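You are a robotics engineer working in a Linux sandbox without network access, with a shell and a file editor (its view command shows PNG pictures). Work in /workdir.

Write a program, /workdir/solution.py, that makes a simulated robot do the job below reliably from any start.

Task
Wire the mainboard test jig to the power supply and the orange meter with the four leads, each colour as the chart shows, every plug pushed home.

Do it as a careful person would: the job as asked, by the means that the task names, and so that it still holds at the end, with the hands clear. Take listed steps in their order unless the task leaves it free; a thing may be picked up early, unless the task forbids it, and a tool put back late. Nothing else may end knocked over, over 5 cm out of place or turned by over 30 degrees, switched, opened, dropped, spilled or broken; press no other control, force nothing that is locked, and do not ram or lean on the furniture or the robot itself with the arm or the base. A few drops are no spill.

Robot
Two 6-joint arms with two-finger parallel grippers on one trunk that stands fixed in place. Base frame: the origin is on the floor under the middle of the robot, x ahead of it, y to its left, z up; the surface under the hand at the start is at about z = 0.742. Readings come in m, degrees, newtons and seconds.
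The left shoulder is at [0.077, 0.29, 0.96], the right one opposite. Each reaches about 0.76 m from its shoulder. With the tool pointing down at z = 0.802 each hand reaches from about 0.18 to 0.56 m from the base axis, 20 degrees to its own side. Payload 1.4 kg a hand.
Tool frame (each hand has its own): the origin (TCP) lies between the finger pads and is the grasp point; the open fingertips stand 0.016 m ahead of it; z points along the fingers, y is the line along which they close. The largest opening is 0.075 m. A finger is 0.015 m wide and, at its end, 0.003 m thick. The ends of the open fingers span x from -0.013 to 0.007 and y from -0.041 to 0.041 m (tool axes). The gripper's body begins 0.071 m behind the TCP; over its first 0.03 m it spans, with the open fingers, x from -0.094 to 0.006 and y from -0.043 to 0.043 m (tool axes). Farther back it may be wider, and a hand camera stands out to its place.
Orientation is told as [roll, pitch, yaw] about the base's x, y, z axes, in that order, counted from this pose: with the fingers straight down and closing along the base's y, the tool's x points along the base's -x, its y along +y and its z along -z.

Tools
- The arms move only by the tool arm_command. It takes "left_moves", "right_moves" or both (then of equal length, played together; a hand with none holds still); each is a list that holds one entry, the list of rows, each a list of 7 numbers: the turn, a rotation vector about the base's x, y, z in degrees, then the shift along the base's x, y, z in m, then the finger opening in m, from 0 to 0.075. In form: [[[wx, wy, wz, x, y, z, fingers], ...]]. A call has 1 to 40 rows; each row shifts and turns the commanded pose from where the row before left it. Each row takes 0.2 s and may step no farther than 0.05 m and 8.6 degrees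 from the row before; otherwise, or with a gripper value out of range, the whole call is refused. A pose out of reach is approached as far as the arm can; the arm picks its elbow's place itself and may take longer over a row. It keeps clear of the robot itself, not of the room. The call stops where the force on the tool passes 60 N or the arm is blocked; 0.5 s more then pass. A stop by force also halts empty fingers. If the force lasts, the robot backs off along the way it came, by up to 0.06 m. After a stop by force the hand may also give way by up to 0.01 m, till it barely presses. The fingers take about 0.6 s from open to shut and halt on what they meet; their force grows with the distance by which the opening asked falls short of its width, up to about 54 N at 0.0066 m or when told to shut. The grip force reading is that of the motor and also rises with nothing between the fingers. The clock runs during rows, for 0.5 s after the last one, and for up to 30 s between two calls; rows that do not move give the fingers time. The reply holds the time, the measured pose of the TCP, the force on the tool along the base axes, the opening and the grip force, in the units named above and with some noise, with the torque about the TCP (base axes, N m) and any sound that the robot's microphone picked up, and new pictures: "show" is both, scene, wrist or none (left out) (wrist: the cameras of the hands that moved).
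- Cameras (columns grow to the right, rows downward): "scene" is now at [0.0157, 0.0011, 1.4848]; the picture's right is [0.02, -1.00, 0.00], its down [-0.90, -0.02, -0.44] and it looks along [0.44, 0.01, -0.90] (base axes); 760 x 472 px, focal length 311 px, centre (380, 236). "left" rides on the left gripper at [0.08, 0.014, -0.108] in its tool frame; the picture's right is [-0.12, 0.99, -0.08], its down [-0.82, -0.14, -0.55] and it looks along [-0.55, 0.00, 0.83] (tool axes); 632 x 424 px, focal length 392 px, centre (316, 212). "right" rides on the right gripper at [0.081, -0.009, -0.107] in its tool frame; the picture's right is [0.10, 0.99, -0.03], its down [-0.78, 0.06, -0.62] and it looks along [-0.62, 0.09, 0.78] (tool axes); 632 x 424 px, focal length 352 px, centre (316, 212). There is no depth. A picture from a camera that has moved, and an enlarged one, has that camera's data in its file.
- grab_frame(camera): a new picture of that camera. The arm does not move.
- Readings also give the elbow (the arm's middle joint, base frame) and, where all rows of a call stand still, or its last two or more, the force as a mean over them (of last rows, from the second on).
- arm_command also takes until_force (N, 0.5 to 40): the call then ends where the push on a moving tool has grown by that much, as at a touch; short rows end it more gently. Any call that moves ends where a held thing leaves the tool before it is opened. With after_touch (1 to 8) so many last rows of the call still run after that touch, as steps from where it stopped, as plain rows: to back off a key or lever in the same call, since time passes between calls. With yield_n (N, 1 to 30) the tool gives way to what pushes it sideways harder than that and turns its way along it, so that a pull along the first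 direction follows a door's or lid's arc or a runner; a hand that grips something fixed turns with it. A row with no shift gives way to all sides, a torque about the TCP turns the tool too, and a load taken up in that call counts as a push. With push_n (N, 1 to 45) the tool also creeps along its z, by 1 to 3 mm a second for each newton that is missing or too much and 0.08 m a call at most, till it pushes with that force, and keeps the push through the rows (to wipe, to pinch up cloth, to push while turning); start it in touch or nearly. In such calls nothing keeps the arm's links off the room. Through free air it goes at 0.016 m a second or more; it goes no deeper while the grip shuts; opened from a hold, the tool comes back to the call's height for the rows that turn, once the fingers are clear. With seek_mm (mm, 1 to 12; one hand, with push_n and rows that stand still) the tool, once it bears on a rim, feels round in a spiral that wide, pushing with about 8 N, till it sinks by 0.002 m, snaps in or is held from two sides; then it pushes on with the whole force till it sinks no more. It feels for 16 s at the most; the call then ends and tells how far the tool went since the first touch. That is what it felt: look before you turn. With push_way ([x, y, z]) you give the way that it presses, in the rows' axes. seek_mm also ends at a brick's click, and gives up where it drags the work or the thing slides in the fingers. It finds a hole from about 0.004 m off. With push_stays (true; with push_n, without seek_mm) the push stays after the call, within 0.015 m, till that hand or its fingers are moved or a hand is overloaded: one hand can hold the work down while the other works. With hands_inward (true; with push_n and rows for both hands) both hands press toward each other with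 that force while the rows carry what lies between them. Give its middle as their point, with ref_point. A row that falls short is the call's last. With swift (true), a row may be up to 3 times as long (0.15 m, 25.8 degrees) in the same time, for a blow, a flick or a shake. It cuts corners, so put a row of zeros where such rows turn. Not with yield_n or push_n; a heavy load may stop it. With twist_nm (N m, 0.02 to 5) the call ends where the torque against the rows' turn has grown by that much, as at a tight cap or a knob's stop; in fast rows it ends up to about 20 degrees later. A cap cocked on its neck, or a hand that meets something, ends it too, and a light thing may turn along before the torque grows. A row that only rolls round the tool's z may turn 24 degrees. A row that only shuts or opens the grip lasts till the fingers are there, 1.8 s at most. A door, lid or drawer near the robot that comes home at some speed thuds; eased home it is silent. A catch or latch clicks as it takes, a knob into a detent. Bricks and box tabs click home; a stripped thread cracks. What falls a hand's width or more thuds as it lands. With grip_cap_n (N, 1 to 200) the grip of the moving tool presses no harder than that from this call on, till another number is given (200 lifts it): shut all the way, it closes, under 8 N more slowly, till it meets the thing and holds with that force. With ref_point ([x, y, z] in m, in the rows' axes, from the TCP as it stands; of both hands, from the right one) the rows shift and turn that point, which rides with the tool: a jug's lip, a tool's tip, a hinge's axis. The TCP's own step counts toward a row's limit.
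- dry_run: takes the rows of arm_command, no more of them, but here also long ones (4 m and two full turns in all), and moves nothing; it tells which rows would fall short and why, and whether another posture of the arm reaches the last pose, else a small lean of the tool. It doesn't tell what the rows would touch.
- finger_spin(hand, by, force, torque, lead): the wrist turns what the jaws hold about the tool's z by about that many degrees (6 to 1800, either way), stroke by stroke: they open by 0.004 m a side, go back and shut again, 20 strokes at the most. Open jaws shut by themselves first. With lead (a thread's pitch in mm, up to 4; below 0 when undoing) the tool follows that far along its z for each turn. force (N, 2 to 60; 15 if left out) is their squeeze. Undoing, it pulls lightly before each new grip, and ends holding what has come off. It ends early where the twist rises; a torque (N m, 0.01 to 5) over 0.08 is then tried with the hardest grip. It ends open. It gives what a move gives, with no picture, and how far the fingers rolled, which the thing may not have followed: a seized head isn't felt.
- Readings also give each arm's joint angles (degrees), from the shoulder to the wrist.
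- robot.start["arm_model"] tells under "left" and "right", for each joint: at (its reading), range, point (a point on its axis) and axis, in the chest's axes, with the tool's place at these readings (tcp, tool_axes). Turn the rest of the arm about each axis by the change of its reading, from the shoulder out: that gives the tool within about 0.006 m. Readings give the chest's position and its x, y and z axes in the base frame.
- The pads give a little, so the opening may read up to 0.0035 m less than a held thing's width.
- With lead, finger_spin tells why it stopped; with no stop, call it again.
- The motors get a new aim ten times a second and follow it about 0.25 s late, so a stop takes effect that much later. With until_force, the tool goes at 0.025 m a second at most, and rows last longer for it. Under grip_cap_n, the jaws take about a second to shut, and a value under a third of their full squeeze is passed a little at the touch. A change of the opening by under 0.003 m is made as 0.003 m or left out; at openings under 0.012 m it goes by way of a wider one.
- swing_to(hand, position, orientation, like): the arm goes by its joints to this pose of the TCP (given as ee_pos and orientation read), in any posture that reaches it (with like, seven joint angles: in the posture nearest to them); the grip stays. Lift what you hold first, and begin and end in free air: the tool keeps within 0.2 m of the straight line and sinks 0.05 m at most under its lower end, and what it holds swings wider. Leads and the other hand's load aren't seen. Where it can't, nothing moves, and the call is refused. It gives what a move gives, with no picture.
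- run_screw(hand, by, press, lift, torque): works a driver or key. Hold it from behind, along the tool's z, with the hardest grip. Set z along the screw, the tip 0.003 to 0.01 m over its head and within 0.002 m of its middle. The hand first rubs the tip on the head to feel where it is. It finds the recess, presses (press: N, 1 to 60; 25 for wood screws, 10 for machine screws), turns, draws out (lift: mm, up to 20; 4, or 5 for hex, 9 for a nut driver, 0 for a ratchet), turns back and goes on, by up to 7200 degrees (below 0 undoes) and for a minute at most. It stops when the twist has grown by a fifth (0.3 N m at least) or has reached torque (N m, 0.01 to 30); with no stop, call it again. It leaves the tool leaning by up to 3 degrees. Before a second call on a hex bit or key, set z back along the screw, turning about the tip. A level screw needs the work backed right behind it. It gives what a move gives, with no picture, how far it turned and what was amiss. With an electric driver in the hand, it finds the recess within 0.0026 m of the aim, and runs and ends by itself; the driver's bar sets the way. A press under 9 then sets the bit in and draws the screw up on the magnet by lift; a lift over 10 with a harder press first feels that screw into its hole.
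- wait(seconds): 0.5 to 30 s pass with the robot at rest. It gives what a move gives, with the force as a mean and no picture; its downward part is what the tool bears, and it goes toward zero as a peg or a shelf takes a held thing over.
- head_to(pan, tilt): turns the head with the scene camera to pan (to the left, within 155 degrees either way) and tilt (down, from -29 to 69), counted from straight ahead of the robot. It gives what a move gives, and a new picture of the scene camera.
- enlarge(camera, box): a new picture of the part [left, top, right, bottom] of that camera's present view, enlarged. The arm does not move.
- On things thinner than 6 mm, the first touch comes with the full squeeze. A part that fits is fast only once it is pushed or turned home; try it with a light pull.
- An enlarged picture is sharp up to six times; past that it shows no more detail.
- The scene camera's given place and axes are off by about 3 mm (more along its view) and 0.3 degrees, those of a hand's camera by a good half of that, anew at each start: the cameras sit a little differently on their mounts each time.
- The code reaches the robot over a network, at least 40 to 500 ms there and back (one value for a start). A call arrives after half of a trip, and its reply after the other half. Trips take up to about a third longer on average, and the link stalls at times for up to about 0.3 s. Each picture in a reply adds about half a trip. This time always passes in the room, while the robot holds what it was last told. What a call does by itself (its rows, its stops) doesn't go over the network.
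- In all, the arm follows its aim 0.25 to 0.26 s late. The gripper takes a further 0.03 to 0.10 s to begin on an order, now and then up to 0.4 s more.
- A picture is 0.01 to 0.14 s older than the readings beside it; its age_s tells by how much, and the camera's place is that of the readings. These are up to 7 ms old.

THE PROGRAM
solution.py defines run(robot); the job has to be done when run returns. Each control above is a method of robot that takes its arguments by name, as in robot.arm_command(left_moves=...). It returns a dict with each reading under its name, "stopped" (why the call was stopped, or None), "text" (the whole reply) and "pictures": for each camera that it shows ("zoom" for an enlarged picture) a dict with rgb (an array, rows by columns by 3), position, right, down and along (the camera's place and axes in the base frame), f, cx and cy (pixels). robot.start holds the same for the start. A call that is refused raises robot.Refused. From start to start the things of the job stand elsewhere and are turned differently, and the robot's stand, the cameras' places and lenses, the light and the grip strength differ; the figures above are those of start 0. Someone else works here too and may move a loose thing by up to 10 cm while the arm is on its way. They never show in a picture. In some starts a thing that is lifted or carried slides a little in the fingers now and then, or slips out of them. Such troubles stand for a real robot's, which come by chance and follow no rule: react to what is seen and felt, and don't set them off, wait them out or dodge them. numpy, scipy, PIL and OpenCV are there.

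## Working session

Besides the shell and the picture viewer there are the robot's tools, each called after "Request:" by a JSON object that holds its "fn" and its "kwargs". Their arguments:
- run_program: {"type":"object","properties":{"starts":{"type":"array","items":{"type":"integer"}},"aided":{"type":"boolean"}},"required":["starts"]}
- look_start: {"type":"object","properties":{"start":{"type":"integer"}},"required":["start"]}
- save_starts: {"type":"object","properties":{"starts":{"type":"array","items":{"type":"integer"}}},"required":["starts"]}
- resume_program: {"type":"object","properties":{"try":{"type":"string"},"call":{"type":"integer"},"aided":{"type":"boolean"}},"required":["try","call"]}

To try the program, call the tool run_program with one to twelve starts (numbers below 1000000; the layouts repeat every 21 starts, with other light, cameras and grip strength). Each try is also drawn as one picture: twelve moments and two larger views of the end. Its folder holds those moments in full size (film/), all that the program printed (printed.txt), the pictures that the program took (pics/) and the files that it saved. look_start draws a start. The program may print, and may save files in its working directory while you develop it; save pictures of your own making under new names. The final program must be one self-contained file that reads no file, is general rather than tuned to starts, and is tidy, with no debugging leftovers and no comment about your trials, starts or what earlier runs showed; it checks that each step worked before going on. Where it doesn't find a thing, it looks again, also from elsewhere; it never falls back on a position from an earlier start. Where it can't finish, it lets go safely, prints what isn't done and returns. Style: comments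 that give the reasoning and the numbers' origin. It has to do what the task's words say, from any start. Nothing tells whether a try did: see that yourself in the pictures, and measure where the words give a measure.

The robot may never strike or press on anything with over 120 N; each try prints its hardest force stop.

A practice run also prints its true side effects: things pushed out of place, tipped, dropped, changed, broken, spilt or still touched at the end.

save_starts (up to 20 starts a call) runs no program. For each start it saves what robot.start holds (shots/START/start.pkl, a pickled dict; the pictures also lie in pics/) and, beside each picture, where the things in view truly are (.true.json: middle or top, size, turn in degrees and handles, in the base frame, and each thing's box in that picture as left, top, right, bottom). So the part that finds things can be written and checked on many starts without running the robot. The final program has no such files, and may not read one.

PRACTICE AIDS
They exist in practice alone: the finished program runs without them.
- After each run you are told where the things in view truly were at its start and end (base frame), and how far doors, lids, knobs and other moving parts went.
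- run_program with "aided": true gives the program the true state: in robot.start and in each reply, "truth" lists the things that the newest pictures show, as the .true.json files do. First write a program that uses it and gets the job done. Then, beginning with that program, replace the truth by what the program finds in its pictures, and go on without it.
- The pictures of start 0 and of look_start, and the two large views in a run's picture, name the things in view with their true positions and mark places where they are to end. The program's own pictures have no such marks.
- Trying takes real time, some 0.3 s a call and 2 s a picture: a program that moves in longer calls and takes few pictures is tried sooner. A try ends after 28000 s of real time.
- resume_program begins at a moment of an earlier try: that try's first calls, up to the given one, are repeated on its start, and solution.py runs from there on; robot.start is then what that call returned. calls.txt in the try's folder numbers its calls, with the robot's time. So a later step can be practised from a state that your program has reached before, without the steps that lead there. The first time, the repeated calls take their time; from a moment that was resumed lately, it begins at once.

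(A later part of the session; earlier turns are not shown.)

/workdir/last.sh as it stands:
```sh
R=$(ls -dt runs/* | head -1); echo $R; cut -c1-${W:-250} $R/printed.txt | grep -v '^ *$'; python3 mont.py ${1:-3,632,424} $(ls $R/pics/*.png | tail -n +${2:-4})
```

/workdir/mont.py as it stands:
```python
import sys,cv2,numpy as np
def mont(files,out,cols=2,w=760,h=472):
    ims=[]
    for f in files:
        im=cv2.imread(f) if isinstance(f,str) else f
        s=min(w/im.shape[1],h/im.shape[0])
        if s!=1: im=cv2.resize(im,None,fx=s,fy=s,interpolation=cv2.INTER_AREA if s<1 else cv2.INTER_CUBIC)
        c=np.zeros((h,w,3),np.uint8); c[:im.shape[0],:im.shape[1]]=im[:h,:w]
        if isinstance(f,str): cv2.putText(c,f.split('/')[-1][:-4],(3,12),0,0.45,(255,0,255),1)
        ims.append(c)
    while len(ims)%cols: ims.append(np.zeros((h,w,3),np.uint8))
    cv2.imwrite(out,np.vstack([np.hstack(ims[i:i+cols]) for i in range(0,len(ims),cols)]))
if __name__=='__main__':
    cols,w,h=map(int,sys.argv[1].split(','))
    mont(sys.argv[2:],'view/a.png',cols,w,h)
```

```bash
cd /workdir && W=150 bash last.sh 4,474,318; R=$(ls -dt runs/* | head -1); python3 mont.py 4,474,318 $R/pics/*zoom.png
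```

```text
runs/010_start0
2 == 0,0 it1 t 29.4 p [431.3 -46.5 812.2] tilt -57.8 err [ 0.3 -0.7 -1.2] F [0.5, 0.2, 0.2] dq [-0.04  0.2  -0.37  0.63  0.02 -0.55] tau [-0.04 -0.09 
3 2 t 30.6 p [430.  -47.5 809.2] tilt -57.7 err [3.4 1.  3.8] F [1.1, -0.1, 3.3] dq [-0.02 -0.06 -0.19 -0.81  0.47 -0.38] tau [-0.3  -1.46 -1.18 -0.55
4 5 t 31.9 p [429.1 -47.5 808.7] tilt -57.8 err [ 9.4  5.3 12.1] F [1.7, 1.4, 4.6] dq [ 0.03 -0.39 -0.02 -3.33  1.   -0.2 ] tau [ 0.13 -2.36 -2.24 -1.
5 8 t 33.1 p [429.  -47.4 806.8] tilt -57.7 err [16.3 10.  18.6] F [3.8, 0.6, 2.6] dq [-0.03 -0.41 -0.14 -5.7   1.43  0.14] tau [-0.72 -1.74 -2.11 -1.
8 == -1,0 it1 t 35.4 p [430.6 -46.4 813.1] tilt -57.8 err [0.8 0.  0.5] F [0.6, 0.7, 1.5] dq [-0.09 -0.02 -0.21  0.29  0.03  0.44] tau [ 0.13 -0.77 -0
9 2 t 36.6 p [428.6 -47.7 810.2] tilt -57.7 err [3.3 1.5 5.6] F [-0.2, 0.5, 3.9] dq [ 0.01 -0.38  0.05 -1.05  0.5   0.08] tau [ 0.2  -1.63 -1.15 -0.55
10 5 t 37.9 p [429.2 -48.7 808.8] tilt -57.9 err [10.7  4.9 12.9] F [0.2, 0.2, 4.7] dq [-0.15 -0.42  0.13 -3.89  1.02  0.01] tau [ 0.01 -2.06 -1.49 -0
11 8 t 39.1 p [428.5 -48.5 808.1] tilt -57.8 err [17.2  9.6 20.5] F [1.7, -0.1, 6.4] dq [-0.13 -0.71  0.02 -5.95  1.44 -0.03] tau [-0.48 -2.99 -2.4  -
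18 == -2,0 it4 t 44.9 p [429.9 -47.2 813.4] tilt -57.8 err [ 1.  -0.3  0.7] F [2.4, 2.3, -2.2] dq [-0.13 -0.03 -0.03 -0.14 -0.11 -0.37] tau [ 0.24  0.
19 2 t 46.2 p [428.1 -47.9 810.3] tilt -57.6 err [3.7 1.7 5.5] F [-1.9, -1.0, 5.5] dq [ 0.03 -0.26 -0.03 -1.17  0.49 -0.37] tau [ 0.14 -1.91 -0.7  -0.
20 5 t 47.4 p [428.1 -48.2 809.5] tilt -57.6 err [10.5  5.8 13.4] F [-5.7, -2.2, 10.8] dq [ 0.19 -0.36 -0.53 -2.74  1.62 -0.32] tau [ 0.64 -3.65 -0.92
21 8 t 48.6 p [427.9 -48.8 808.9] tilt -57.6 err [17.5  9.8 21.1] F [-1.5, 1.4, 10.7] dq [ 0.01 -0.71 -0.36 -5.3   1.84 -0.23] tau [ 0.89 -4.45 -2.98 
28 == -3,0 it4 t 54.2 p [429.  -45.9 813. ] tilt -57.8 err [-0.4  0.1 -0.5] F [-0.7, -0.8, -3.1] dq [ 0.07  0.07  0.12 -0.25  0.01 -0.22] tau [-0.13  
29 2 t 55.5 p [427.4 -46.4 810.5] tilt -57.6 err [2.4 2.4 5. ] F [-1.5, -2.4, 5.6] dq [ 0.26 -0.24 -0.02 -1.01  0.72 -0.13] tau [-0.46 -1.87 -0.5  -0.
30 5 t 56.7 p [427.6 -47.3 810.2] tilt -57.5 err [ 9.5  5.8 13.4] F [-2.7, -1.2, 5.5] dq [ 0.15 -0.57 -0.25 -2.8   1.3  -0.15] tau [ 0.24 -1.9  -0.53 
31 8 t 57.9 p [426.8 -47.6 809.2] tilt -57.4 err [15.7 10.1 20.7] F [0.2, 0.8, 8.2] dq [ 0.13 -0.87 -0.2  -5.04  1.67 -0.18] tau [ 0.31 -3.61 -2.68 -1
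35 == -4,0 it2 t 61.1 p [427.2 -46.1 812.8] tilt -57.9 err [-0.2 -0.2 -0.1] F [-0.8, -1.2, 0.3] dq [ 0.09  0.03 -0.23  0.51  0.25 -0.14] tau [-0.22  0
36 2 t 62.3 p [426.1 -46.8 810.4] tilt -58.0 err [3.1 1.9 5.4] F [-1.7, -0.9, 4.5] dq [ 0.18 -0.25 -0.02 -1.13  0.79 -0.22] tau [ 0.1  -1.56 -0.54 -0.
37 5 t 63.6 p [426.8 -48.1 809.2] tilt -57.8 err [10.6  4.9 12.9] F [-4.3, -3.5, 9.5] dq [-0.04 -0.4  -0.34 -2.92  1.3  -0.13] tau [-0.29 -3.13 -0.61 
38 8 t 64.8 p [426.1 -48.3 809.2] tilt -57.9 err [17.   9.3 21.2] F [0.8, 1.4, 7.6] dq [ 0.07 -0.77 -0.4  -5.    2.07 -0.23] tau [ 0.28 -3.46 -2.8  -1
41 == 1,0 it1 t 67.1 p [432.4 -46.3 813.2] tilt -58.0 err [-0.2 -1.   1.2] F [-1.9, -1.8, 1.6] dq [-0.05 -0.31  0.17  0.13  0.11  0.08] tau [-0.16 -0.
42 2 t 68.3 p [431.  -47.6 809.3] tilt -57.4 err [2.9 0.5 5.3] F [-1.1, -2.3, 1.6] dq [ 0.01 -0.44 -0.15 -0.3   0.67 -0.05] tau [-0.62 -0.42  0.34  0.
43 5 t 69.5 p [430.  -47.1 807.2] tilt -57.4 err [ 8.8  5.3 12. ] F [2.4, 0.3, 3.7] dq [ 0.05 -0.51 -0.09 -2.84  0.96  0.04] tau [-0.51 -1.95 -1.89 -0
44 8 t 70.8 p [429.3 -47.  805.5] tilt -57.4 err [15.2 10.  18.7] F [3.1, -0.8, 4.4] dq [ 0.17 -0.54 -0.25 -5.05  1.74  0.18] tau [-1.   -2.29 -2.08 -
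47 == 2,0 it1 t 73.0 p [433.5 -46.1 812.8] tilt -58.1 err [0.3 0.2 0.6] F [-1.7, -1.6, 1.0] dq [ 0.   -0.02  0.19 -0.54  0.03 -0.07] tau [-0.12 -0.1  
48 2 t 74.2 p [431.3 -47.7 808.2] tilt -57.2 err [2.7 1.4 4. ] F [-1.0, -1.2, 1.7] dq [ 0.03 -0.2  -0.11 -0.66  0.41  0.01] tau [-0.18 -0.48  0.1   0.
49 5 t 75.5 p [431.1 -47.9 806.7] tilt -56.8 err [ 9.3  5.6 11.2] F [-1.2, -0.5, 3.2] dq [-0.01 -0.35 -0.58 -2.09  0.85  0.04] tau [ 0.12 -1.25 -0.53 
50 8 t 76.7 p [429.8 -47.  804.3] tilt -56.8 err [15.2 11.1 17.3] F [1.9, 0.1, 6.0] dq [ 0.23 -0.26 -0.7  -4.48  1.58  0.08] tau [-0.44 -2.85 -2.35 -1
56 == 0,1 it4 t 81.5 p [431.3 -45.4 812.9] tilt -58.1 err [-1.   0.1 -0.6] F [-0.5, -0.5, -0.3] dq [ 0.22  0.06 -0.08  0.33  0.36  0.02] tau [-0.06  0
57 2 t 82.7 p [430.4 -46.5 810.6] tilt -57.7 err [2.6 1.7 5.1] F [-3.1, -2.3, 4.7] dq [ 0.09 -0.38 -0.15 -0.45  0.45 -0.03] tau [-0.05 -1.38  0.13  0.
58 5 t 83.9 p [430.4 -46.7 809.7] tilt -57.5 err [ 9.4  5.8 13. ] F [-5.3, -1.8, 9.7] dq [ 0.05 -0.58 -0.53 -2.14  0.97 -0.06] tau [ 0.68 -3.28 -0.81 
59 8 t 85.2 p [430.2 -47.5 808.8] tilt -57.5 err [16.2  9.5 20.6] F [-3.4, 0.5, 10.5] dq [-0.11 -0.9  -0.36 -4.67  1.24 -0.1 ] tau [ 1.   -4.18 -2.27 
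62 == 0,2 it1 t 87.5 p [431.5 -44.2 813.4] tilt -57.8 err [0.9 2.  2. ] F [-2.1, -1.7, 0.3] dq [ 0.07 -0.15 -0.55  0.74 -0.08  0.11] tau [-0.08  0.3  
63 2 t 88.7 p [430.2 -47.2 809.2] tilt -57.6 err [4.1 1.8 5.8] F [0.7, 0.5, 1.3] dq [ 0.03 -0.28 -0.42 -0.41  0.73  0.12] tau [ 0.02 -0.67 -0.69 -0.32
64 5 t 90.0 p [430.  -47.1 806.5] tilt -57.5 err [10.8  6.2 11.8] F [3.0, 1.5, 3.2] dq [-0.02 -0.14 -0.54 -2.92  1.07  0.06] tau [-0.19 -1.94 -2.22 -1
65 8 t 91.2 p [429.3 -46.9 805.3] tilt -57.4 err [17.1 11.  18.9] F [2.4, -1.9, 6.0] dq [ 0.07 -0.32 -0.71 -4.93  1.69  0.22] tau [-1.28 -2.79 -2.06 -
72 == 0,-1 it4 t 96.8 p [431.6 -46.9 813.3] tilt -58.0 err [-1.5  0.2  0.8] F [-2.1, -1.5, 1.6] dq [ 0.27 -0.26 -0.04  0.69  0.51  0.68] tau [-0.05 -0
73 2 t 98.0 p [430.3 -47.8 809.7] tilt -57.6 err [1.8 2.  5.2] F [0.8, -0.2, 2.1] dq [ 0.23 -0.45 -0.01 -0.54  0.58  0.07] tau [-0.28 -0.96 -0.78 -0.3
74 5 t 99.3 p [431.1 -48.2 807.1] tilt -57.2 err [ 9.4  5.9 11.4] F [0.7, -1.0, 1.9] dq [ 0.02 -0.31 -0.55 -2.29  0.85  0.12] tau [-0.62 -0.86 -0.56 -
75 8 t 100.5 p [430.6 -48.6 805.2] tilt -57.3 err [16.  10.  17.9] F [0.2, 0.1, 5.4] dq [-0.03 -0.37 -0.49 -4.86  1.3   0.14] tau [-0.08 -2.49 -1.8  -
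80 == 0,-2 it3 t 104.4 p [431.6 -48.  812.7] tilt -58.1 err [ 0.1 -0.2  0.8] F [-1.2, -1.0, 0.9] dq [ 0.02 -0.14 -0.02  0.15  0.1  -0.16] tau [-0.07 -
81 2 t 105.7 p [430.6 -48.4 809. ] tilt -57.6 err [3.6 2.2 5.1] F [0.6, 0.3, 1.7] dq [-0.01 -0.27 -0.29 -0.57  0.29 -0.01] tau [-0.02 -0.79 -0.71 -0.3
82 5 t 106.9 p [430.8 -48.4 806.9] tilt -57.5 err [10.6  6.5 11.8] F [0.9, 0.4, 3.2] dq [-0.05 -0.19 -0.57 -2.78  0.81  0.05] tau [-0.08 -1.64 -1.41 -
83 8 t 108.1 p [430.2 -48.7 805.3] tilt -57.3 err [17.2 10.8 18.7] F [1.8, 0.1, 4.1] dq [-0.2  -0.42 -0.51 -5.15  0.9   0.11] tau [-0.43 -2.15 -1.91 -
```

View /workdir/view/a.png

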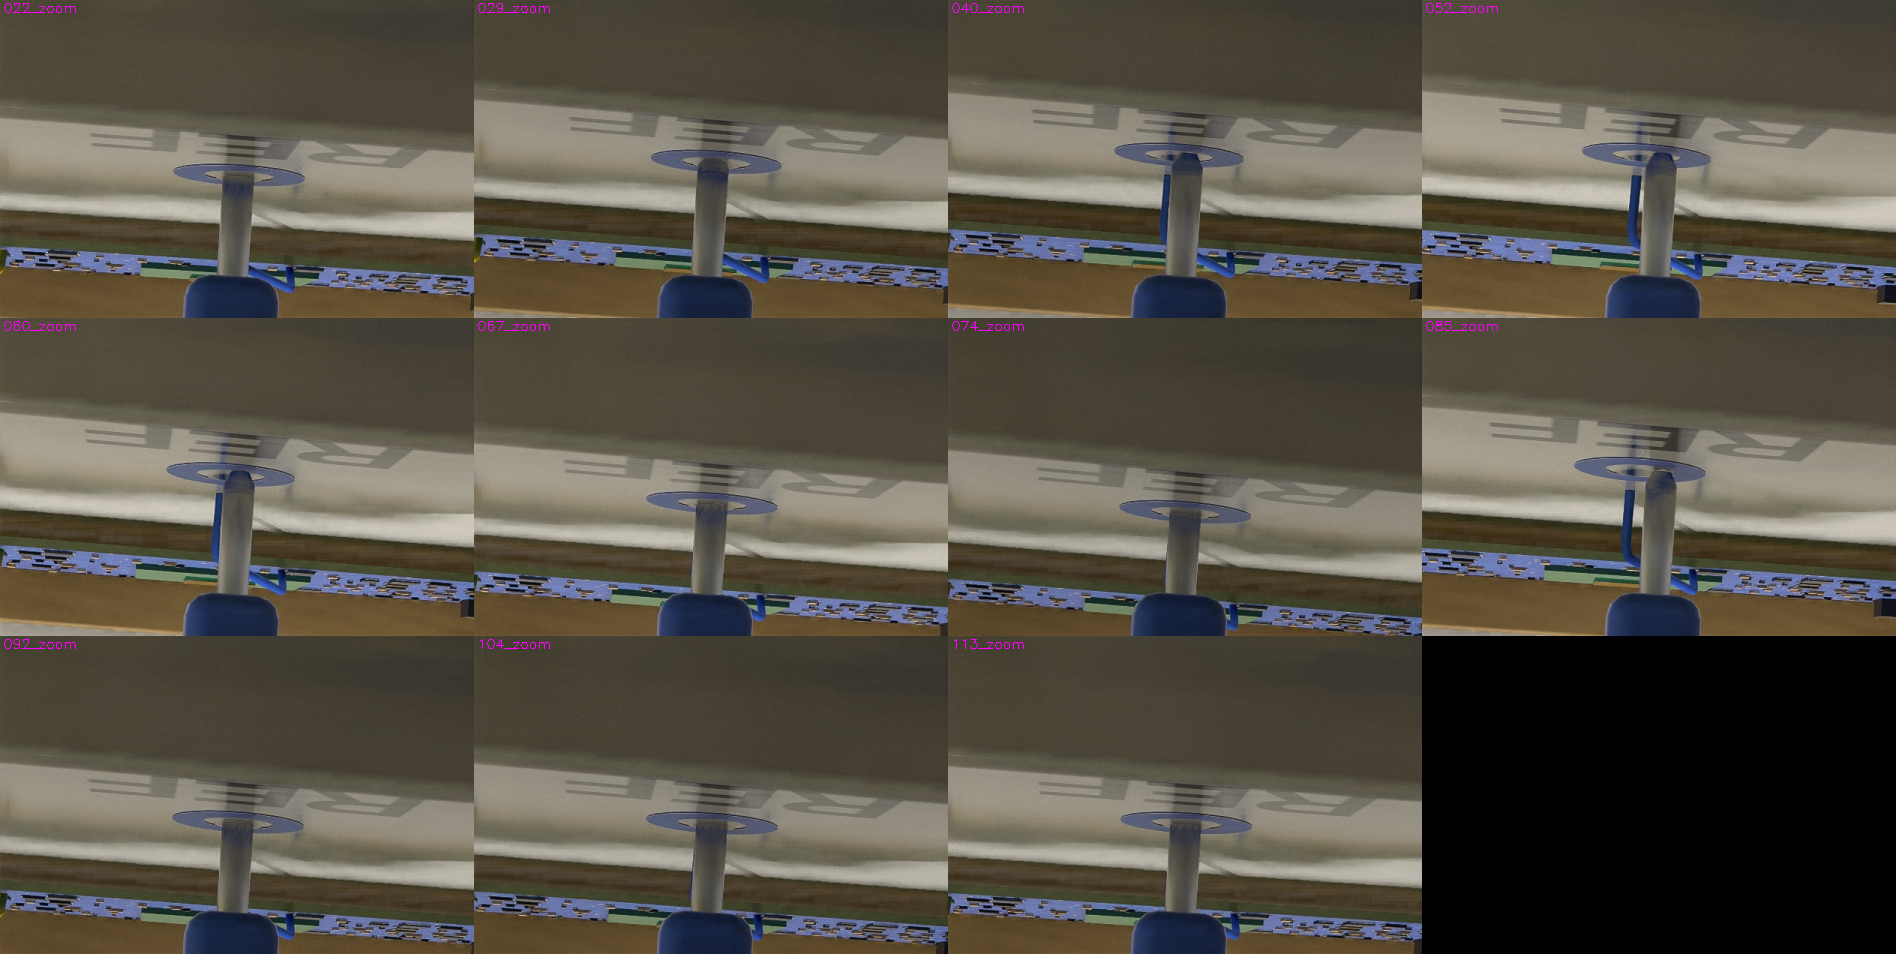

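```bash
cd /workdir && ls -la . dev runs shots | head -120 && cat dev/kin.py dev/arm2.py
```

```text
.:
total 48
drwxr-xr-x  8 agent agent 4096 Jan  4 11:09 .
drwxr-xr-x 22 root  root  4096 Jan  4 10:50 ..
drwxr-xr-x  2 agent agent 4096 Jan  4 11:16 dev
-rw-r--r--  1 agent agent  161 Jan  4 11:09 last.sh
-rw-r--r--  1 agent agent  765 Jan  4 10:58 mont.py
drwxr-xr-x  2 agent agent 4096 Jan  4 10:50 pics
drwxr-xr-x 13 agent agent 4096 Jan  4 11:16 runs
drwxr-xr-x 13 agent agent 4096 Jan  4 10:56 shots
-rw-r--r--  1 agent agent 7856 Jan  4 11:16 solution.py
drwxr-xr-x  3 agent agent 4096 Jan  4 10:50 start0
drwxr-xr-x  2 agent agent 4096 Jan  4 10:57 view

dev:
total 80
drwxr-xr-x 2 agent agent 4096 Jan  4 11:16 .
drwxr-xr-x 8 agent agent 4096 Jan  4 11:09 ..
-rw-r--r-- 1 agent agent 1436 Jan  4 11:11 am.py
-rw-r--r-- 1 agent agent 2545 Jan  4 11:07 arm2.py
-rw-r--r-- 1 agent agent 4519 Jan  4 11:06 ba.py
-rw-r--r-- 1 agent agent  417 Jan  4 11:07 cal0.py
-rw-r--r-- 1 agent agent 1636 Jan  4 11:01 e1.py
-rw-r--r-- 1 agent agent 3234 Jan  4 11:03 e2.py
-rw-r--r-- 1 agent agent 1423 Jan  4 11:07 e3.py
-rw-r--r-- 1 agent agent 1293 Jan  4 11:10 e4.py
-rw-r--r-- 1 agent agent 1240 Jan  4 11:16 e5.py
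-rw-r--r-- 1 agent agent  670 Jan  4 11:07 fitc.py
-rw-r--r-- 1 agent agent 1760 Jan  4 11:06 fitm.py
-rw-r--r-- 1 agent agent 3654 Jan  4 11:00 kin.py
-rw-r--r-- 1 agent agent  680 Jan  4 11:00 t1.py
-rw-r--r-- 1 agent agent  311 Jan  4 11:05 t2.py
-rw-r--r-- 1 agent agent 1099 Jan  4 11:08 t3.py
-rw-r--r-- 1 agent agent 1637 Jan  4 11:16 t4.py
-rw-r--r-- 1 agent agent 1356 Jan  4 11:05 util.py

runs:
total 52
drwxr-xr-x 13 agent agent 4096 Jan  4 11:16 .
drwxr-xr-x  8 agent agent 4096 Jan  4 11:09 ..
drwxr-xr-x  4 agent agent 4096 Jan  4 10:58 002_start0
drwxr-xr-x  4 agent agent 4096 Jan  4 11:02 003_start0
drwxr-xr-x  4 agent agent 4096 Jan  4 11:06 004_start0
drwxr-xr-x  4 agent agent 4096 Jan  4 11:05 004_start3
drwxr-xr-x  4 agent agent 4096 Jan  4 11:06 004_start8
drwxr-xr-x  4 agent agent 4096 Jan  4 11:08 005_start0
drwxr-xr-x  4 agent agent 4096 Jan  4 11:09 006_start0
drwxr-xr-x  4 agent agent 4096 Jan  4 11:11 007_start0
drwxr-xr-x  4 agent agent 4096 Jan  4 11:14 008_start0
drwxr-xr-x  4 agent agent 4096 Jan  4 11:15 009_start0
drwxr-xr-x  4 agent agent 4096 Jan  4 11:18 010_start0

shots:
total 52
drwxr-xr-x 13 agent agent 4096 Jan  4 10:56 .
drwxr-xr-x  8 agent agent 4096 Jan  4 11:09 ..
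drwxr-xr-x  3 agent agent 4096 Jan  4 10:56 0
drwxr-xr-x  3 agent agent 4096 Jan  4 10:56 1
drwxr-xr-x  3 agent agent 4096 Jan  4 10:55 10
drwxr-xr-x  3 agent agent 4096 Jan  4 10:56 2
drwxr-xr-x  3 agent agent 4096 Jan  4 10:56 3
drwxr-xr-x  3 agent agent 4096 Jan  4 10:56 4
drwxr-xr-x  3 agent agent 4096 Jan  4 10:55 5
drwxr-xr-x  3 agent agent 4096 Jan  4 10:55 6
drwxr-xr-x  3 agent agent 4096 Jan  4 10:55 7
drwxr-xr-x  3 agent agent 4096 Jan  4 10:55 8
drwxr-xr-x  3 agent agent 4096 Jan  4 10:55 9
import numpy as np, pickle, cv2, time
from scipy.spatial.transform import Rotation as Rot
DOWN=np.diag([-1.0,1.0,-1.0])
def rv(v): return cv2.Rodrigues(np.asarray(v,float))[0]
def logr(R): return Rot.from_matrix(R).as_rotvec()
def unit(v): v=np.asarray(v,float); return v/np.linalg.norm(v)
J=[0,1,3,4,5,6]
class Kin:
    def __init__(s,start,side):
        m=start['arm_model'][side]; c=np.array(start['chest position']); A=np.array(start['chest axes']).T
        s.at=np.radians(m['at'])[J]; s.lim=np.radians(m['range'])[J]
        s.pt=np.array(m['point'])[J]@A.T+c; s.ax=np.array(m['axis'])[J]@A.T
        s.ax/=np.linalg.norm(s.ax,axis=1)[:,None]
        s.p0=A@np.array(m['tcp'])+c; s.R0=Rot.from_matrix(A@np.array(m['tool_axes']).T).as_matrix()
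    def fk(s,q,full=False):
        R=np.eye(3);t=np.zeros(3);P=[];X=[]
        for i in range(6):
            P.append(R@s.pt[i]+t);X.append(R@s.ax[i])
            Q=rv(s.ax[i]*(q[i]-s.at[i])); t=t+R@(s.pt[i]-Q@s.pt[i]); R=R@Q
        if full: return R@s.R0,R@s.p0+t,np.array(P),np.array(X)
        return R@s.R0,R@s.p0+t
    def ik(s,R,p,q):
        q=np.array(q,float)
        for it in range(60):
            Rc,pc,P,X=s.fk(q,True)
            e=np.r_[p-pc,0.2*logr(R@Rc.T)]
            if np.linalg.norm(e)<1e-5: break
            Jm=np.vstack([np.cross(X,pc-P).T,0.2*X.T])
            d=np.linalg.solve(Jm.T@Jm+1e-5*np.eye(6),Jm.T@e)
            q=q+d*min(1,0.4/np.abs(d).max())
        return q,np.linalg.norm(e)
    def margin(s,q): return np.degrees(min((q-s.lim[:,0]).min(),(s.lim[:,1]-q).min()))
def pose(r,side):
    return Rot.from_euler('xyz',r[side+'_orientation'],degrees=True).as_matrix()@DOWN,np.array(r[side+'_ee_pos'])
def joints(r,side): return np.radians(r[side+'_joint angles'])[J]
def toolR(az,tilt):
    """camera side (tool x) toward azimuth az; fingers lean by tilt toward that side"""
    return rv([0,0,np.radians(az-180)])@rv([0,np.radians(tilt),0])@DOWN
class Rec:
    def __init__(s,robot): s.r=robot; s.log=[('start',{},s.strip(robot.start))]; s.last=robot.start; s.Refused=robot.Refused; s.start=robot.start
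    def strip(s,r):
        r=dict(r); r['pictures']={c:{k:v for k,v in p.items() if k!='rgb'} for c,p in r.get('pictures',{}).items()}; return r
    def __getattr__(s,n):
        def f(**k):
            r=getattr(s.r,n)(**k); s.log.append((n,k,s.strip(r)))
            if 'left_ee_pos' in r: s.last=r
            return r
        return f
    def save(s): pickle.dump(s.log,open('log.pkl','wb'))
class Arm:
    def __init__(s,rb,side):
        s.rb=rb;s.side=side;s.k=Kin(rb.start,side);s.R,s.p=pose(rb.start,side);s.g=rb.start[side+'_grip_width']
    def go(s,R=None,p=None,g=None,step=0.03,turn=7,hold=0,**kw):
        R=s.R if R is None else R; p=s.p if p is None else np.array(p,float); g=s.g if g is None else g
        w=np.degrees(logr(R@s.R.T)); d=p-s.p
        n=int(max(1,np.ceil(np.linalg.norm(w)/turn),np.ceil(np.linalg.norm(d)/step)))
        rows=[[*map(float,w/n),*map(float,d/n),g]]*n+[[0,0,0,0,0,0,g]]*hold
        while rows:
            r=s.rb.arm_command(**{s.side+'_moves':[rows[:40]]},**kw); rows=rows[40:]
        s.R,s.p,s.g=R,p,g
        ex=[l for l in r['text'].split('\n') if not l.startswith(('time','left_','right_','chest','head')) and 'joints allow' not in l]
        if ex: print('   !!',ex)
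        return r
    def rep(s,tag=''):
        r=s.rb.last;R,p=pose(r,s.side)
        print(tag,'t',r['time'],'p',p,'err mm',np.round((p-s.p)*1e3,1),'deg',np.round(np.degrees(logr(R@s.R.T)),1),'F',r[s.side+'_wrist_force'],'T',r[s.side+'_wrist_torque'],'g',r[s.side+'_grip_width'],r[s.side+'_grip_force'],'q',r[s.side+'_joint angles'])
def truefk(k,c,q):
    R,p,P,X=k.fk(q,True)
    ms=[(1.2,(P[1]+P[2])/2,1),(1.0,(P[2]+P[3])/2,2),(.45,P[3]*.3+P[4]*.7,3),(.4,P[5],4),(.7,p+R@[-.03,0,-.09],5)]
    tau=np.array([sum(m*9.8*np.cross(cc-P[j],[0,0,-1])@X[j] for m,cc,l in ms if l>=j) for j in range(1,5)])
    qq=q+c[:6]; qq[1:5]+=tau*c[11:15]
    R,p=k.fk(qq); B=rv([c[9],c[10],0])
    return B@R,P[0]+B@(p-P[0])+c[6:9]
class Arm2:
    def __init__(s,rb,side,c):
        s.rb=rb;s.side=side;s.k=Kin(rb.start,side);s.c=np.array(c);s.g=rb.start[side+'_grip_width'];s.sync()
    def qm(s): return s.k.ik(*pose(s.rb.last,s.side),joints(s.rb.last,s.side))[0]
    def sync(s): s.q=s.qm()
    def now(s): return truefk(s.k,s.c,s.qm())
    def ik(s,R,p,q):
        for i in range(4):
            Rn,pn=s.k.fk(q);Rt,pt=truefk(s.k,s.c,q)
            q,e=s.k.ik(R@Rt.T@Rn,p-pt+pn,q)
        assert e<1e-3 and s.k.margin(q)>0,(np.degrees(q),e)
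        return q
    def send(s,qs,g=None,hold=0,**kw):
        if g is not None: s.g=g
        rows=[];R0,p0=s.k.fk(s.q)
        for q in qs:
            R1,p1=s.k.fk(q);rows.append([*map(float,np.degrees(logr(R1@R0.T))),*map(float,p1-p0),s.g]);R0,p0=R1,p1;s.q=q
        rows+=[[0]*6+[s.g]]*hold
        while rows:
            r=s.rb.arm_command(**{s.side+'_moves':[rows[:40]]},**kw); rows=rows[40:]
            ex=[l for l in r['text'].split('\n') if not l.startswith(('time','left_','right_','chest','head')) and 'joints allow' not in l]
            if ex: print('   !!',ex)
            if r['stopped'] or 'push_n' in kw: s.sync(); break
        return r
    def line(s,R,p,step=0.03,**kw):
        R0,p0=truefk(s.k,s.c,s.q);p=np.array(p);w=logr(R@R0.T)
        n=int(max(1,np.ceil(np.linalg.norm(w)/0.12),np.ceil(np.linalg.norm(p-p0)/step)));q=s.q;qs=[]
        for i in range(1,n+1): q=s.ik(rv(w*i/n)@R0,p0+(p-p0)*i/n,q);qs.append(q)
        return s.send(qs,**kw)
    def joint(s,q,**kw):
        n=int(np.abs(q-s.q).max()/0.07)+1
        return s.send([s.q+(q-s.q)*i/n for i in range(1,n+1)],**kw)
    def jac(s,q):
        _,p,P,X=s.k.fk(q,True);return np.vstack([np.cross(X,p-P).T,X.T])
    def rep(s,tag=''):
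        r=s.rb.last;q=s.qm();R,p=s.now();Rc,pc=truefk(s.k,s.c,s.q)
        tau=s.jac(q).T@np.r_[r[s.side+'_wrist_force'],r[s.side+'_wrist_torque']]
        print(len(s.rb.log)-1,tag,'t',r['time'],'p',np.round(p*1e3,1),'tilt',round(np.degrees(np.arcsin(R[2,0])),1),'err',np.round((p-pc)*1e3,1),'F',r[s.side+'_wrist_force'],'dq',np.round(np.degrees(q-s.q),2),'tau',np.round(tau,2),'g',r[s.side+'_grip_width'],r[s.side+'_grip_force'])
```

```bash
cd /workdir && cat dev/cal0.py dev/util.py dev/e4.py dev/e5.py; cat mont.py last.sh
```

```text
CAL= {'left': [-0.00458, 0.00233, 0.00542, -0.07721, -0.00421, 0.05374, -0.01541, 0.00113, 0.00622, 0.00218, -0.02521, 0.00168, 0.00141, 0.00609, 0.02396, 0.0017, 0.00146, 0.00013, -0.00143, 0.00187, -0.00026], 'right': [0.00438, -0.00389, 0.00586, -0.02003, 0.02723, -0.04402, -0.00496, 0.00359, 0.00139, 0.00134, -0.01165, 0.0006, -0.0001, 0.00649, 0.01415, 0.00254, -0.0006, -0.0051, 0.00034, -0.00017, -0.00013]}
import sys,json,glob,os,pickle,cv2,numpy as np
np.set_printoptions(precision=4,suppress=True,linewidth=220)
def load(f):
    p=json.load(open(f[:-4]+'.json'))
    for k in ('position','right','down','along'): p[k]=np.array(p[k])
    p['rgb']=cv2.imread(f)[...,::-1].copy(); p['file']=f
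    return p
def proj(p,X):
    d=np.asarray(X)-p['position']; z=d@p['along']
    return np.stack([p['cx']+p['f']*(d@p['right'])/z,p['cy']+p['f']*(d@p['down'])/z],-1)
def ray(p,uv):
    uv=np.asarray(uv,float)
    return p['along']+((uv[...,0:1]-p['cx'])*p['right']+(uv[...,1:2]-p['cy'])*p['down'])/p['f']
def onz(p,uv,z):
    d=ray(p,uv); return p['position']+d*((z-p['position'][2])/d[...,2:3])
def ortho(p,o,ex,ey,w,h,res):
    g=np.stack(np.meshgrid(np.arange(w)-w/2,np.arange(h)-h/2),-1)*res
    X=o+g[...,:1]*ex+g[...,1:]*ey
    uv=proj(p,X).astype(np.float32); uv[((X-p['position'])@p['along'])<0.01]=-1
    return cv2.remap(p['rgb'],uv,None,cv2.INTER_CUBIC)
def show(ims,cols=2,out='view/a.png'):
    ims=[i if i.ndim==3 else np.dstack([i]*3) for i in ims]
    h=max(i.shape[0] for i in ims);w=max(i.shape[1] for i in ims)
    ims=[np.pad(i,((0,h-i.shape[0]),(0,w-i.shape[1]),(0,0))) for i in ims]
    while len(ims)%cols: ims.append(ims[0]*0)
    cv2.imwrite(out,np.vstack([np.hstack(ims[i:i+cols]) for i in range(0,len(ims),cols)])[...,::-1].astype(np.uint8))
def tr(rb,r,name='blue banana'):
    print('   TRUTH',[(t['centre'],t.get('yaw'),t.get('tilt')) for t in r.get('truth',[]) if name in t['name']])
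def run(robot):
    np.set_printoptions(precision=4,suppress=True,linewidth=250)
    rb=Rec(robot); L=Arm2(rb,'left',CAL['left']); A=Arm2(rb,'right',CAL['right'])
    L.joint(np.radians([-20,-25,125,60,90,0]))
    c=np.array([0.3123,-0.3333,0.7505]);u=unit([.545,-.839,0]);az=np.degrees(np.arctan2(u[1],u[0]))
    R=toolR(az,32);p=c-u*0.006;p[2]=0.7447+0.0168+0.001
    A.line(R,p+[0,0,0.06],g=0.03,show='wrist')
    A.line(R,p+[0,0,0.015],g=0.03,hold=1,show='wrist');A.rep()
    A.line(R,p,hold=2,show='wrist');A.rep()
    r=A.line(R,p,g=0,hold=5,show='wrist');A.rep();tr(rb,r)
    r=A.line(R,p+[0,0,0.08],hold=1,show='wrist');A.rep();tr(rb,r)
    rb.enlarge(camera='right',box=[216,70,416,210])
    s=np.array([0.4450,-0.0468,0.7725])
    R=toolR(184,-58);tip=np.array([-0.53,0,0.848])*0.012+np.array([0.848,0,0.53])*0.0365
    p=s-R@tip
    A.joint(A.ik(R,p+[0,0,0.06],A.q),show='both');A.rep()
    L.line(toolR(100,-35),[0.42,0.07,0.85],hold=1,show='wrist')
    r=A.line(R,p+[0,0,0.005],hold=2,show='both');A.rep();tr(rb,r)
    rb.enlarge(camera='right',box=[216,50,416,190])
    rb.grab_frame(camera='left')
    rb.save()
    print(' '*3000)
def tr(rb,r,name='blue banana'):
    print('   TRUTH',[(t['centre'],t.get('yaw'),t.get('tilt')) for t in r.get('truth',[]) if name in t['name']])
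K=np.array([230,230,230,14,14,11.])
def run(robot):
    np.set_printoptions(precision=4,suppress=True,linewidth=250)
    rb=Rec(robot); L=Arm2(rb,'left',CAL['left']); A=Arm2(rb,'right',CAL['right']);A.g=0
    s=np.array([0.4450,-0.0468,0.7725])
    R=toolR(184,-58);tip=np.array([-0.53,0,0.848])*0.012+np.array([0.848,0,0.53])*0.0365
    p=s-R@tip
    A.q=A.ik(R,p+[0,0,0.005],A.q)
    p0=np.array([0.4315,-0.0463,0.811])
    def load(q,F): return A.jac(q).T@np.r_[F,np.cross(R@tip,F)]/K
    for dx,dy in [(0,0),(-1,0),(-2,0),(-3,0),(-4,0),(1,0),(2,0),(0,1),(0,2),(0,-1),(0,-2)]:
        p=p0+[dx/1e3,dy/1e3,0]
        qd=A.ik(R,p+[0,0,0.002],A.q);A.send([A.ik(R,p+[0,0,0.006],A.q)]*2+[qd])
        for i in range(5):
            e=A.now()[1]-p
            if np.linalg.norm(e[:2])<0.0004:break
            A.send([A.q+0.7*(qd-A.qm())])
        A.rep(f'== {dx},{dy} it{i}');b=A.q-qd
        q=A.ik(R,p,A.q)
        for F in (2,5,8):
            A.send([q+b+load(q,np.array([0,0,-F]))],hold=2);A.rep(F)
        r=rb.enlarge(camera='right',box=[246,70,386,164])
    rb.save()
    print(' '*3000)
import sys,cv2,numpy as np
def mont(files,out,cols=2,w=760,h=472):
    ims=[]
    for f in files:
        im=cv2.imread(f) if isinstance(f,str) else f
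        s=min(w/im.shape[1],h/im.shape[0])
        if s!=1: im=cv2.resize(im,None,fx=s,fy=s,interpolation=cv2.INTER_AREA if s<1 else cv2.INTER_CUBIC)
        c=np.zeros((h,w,3),np.uint8); c[:im.shape[0],:im.shape[1]]=im[:h,:w]
        if isinstance(f,str): cv2.putText(c,f.split('/')[-1][:-4],(3,12),0,0.45,(255,0,255),1)
        ims.append(c)
    while len(ims)%cols: ims.append(np.zeros((h,w,3),np.uint8))
    cv2.imwrite(out,np.vstack([np.hstack(ims[i:i+cols]) for i in range(0,len(ims),cols)]))
if __name__=='__main__':
    cols,w,h=map(int,sys.argv[1].split(','))
    mont(sys.argv[2:],'view/a.png',cols,w,h)
R=$(ls -dt runs/* | head -1); echo $R; cut -c1-${W:-250} $R/printed.txt | grep -v '^ *$'; python3 mont.py ${1:-3,632,424} $(ls $R/pics/*.png | tail -n +${2:-4})
```

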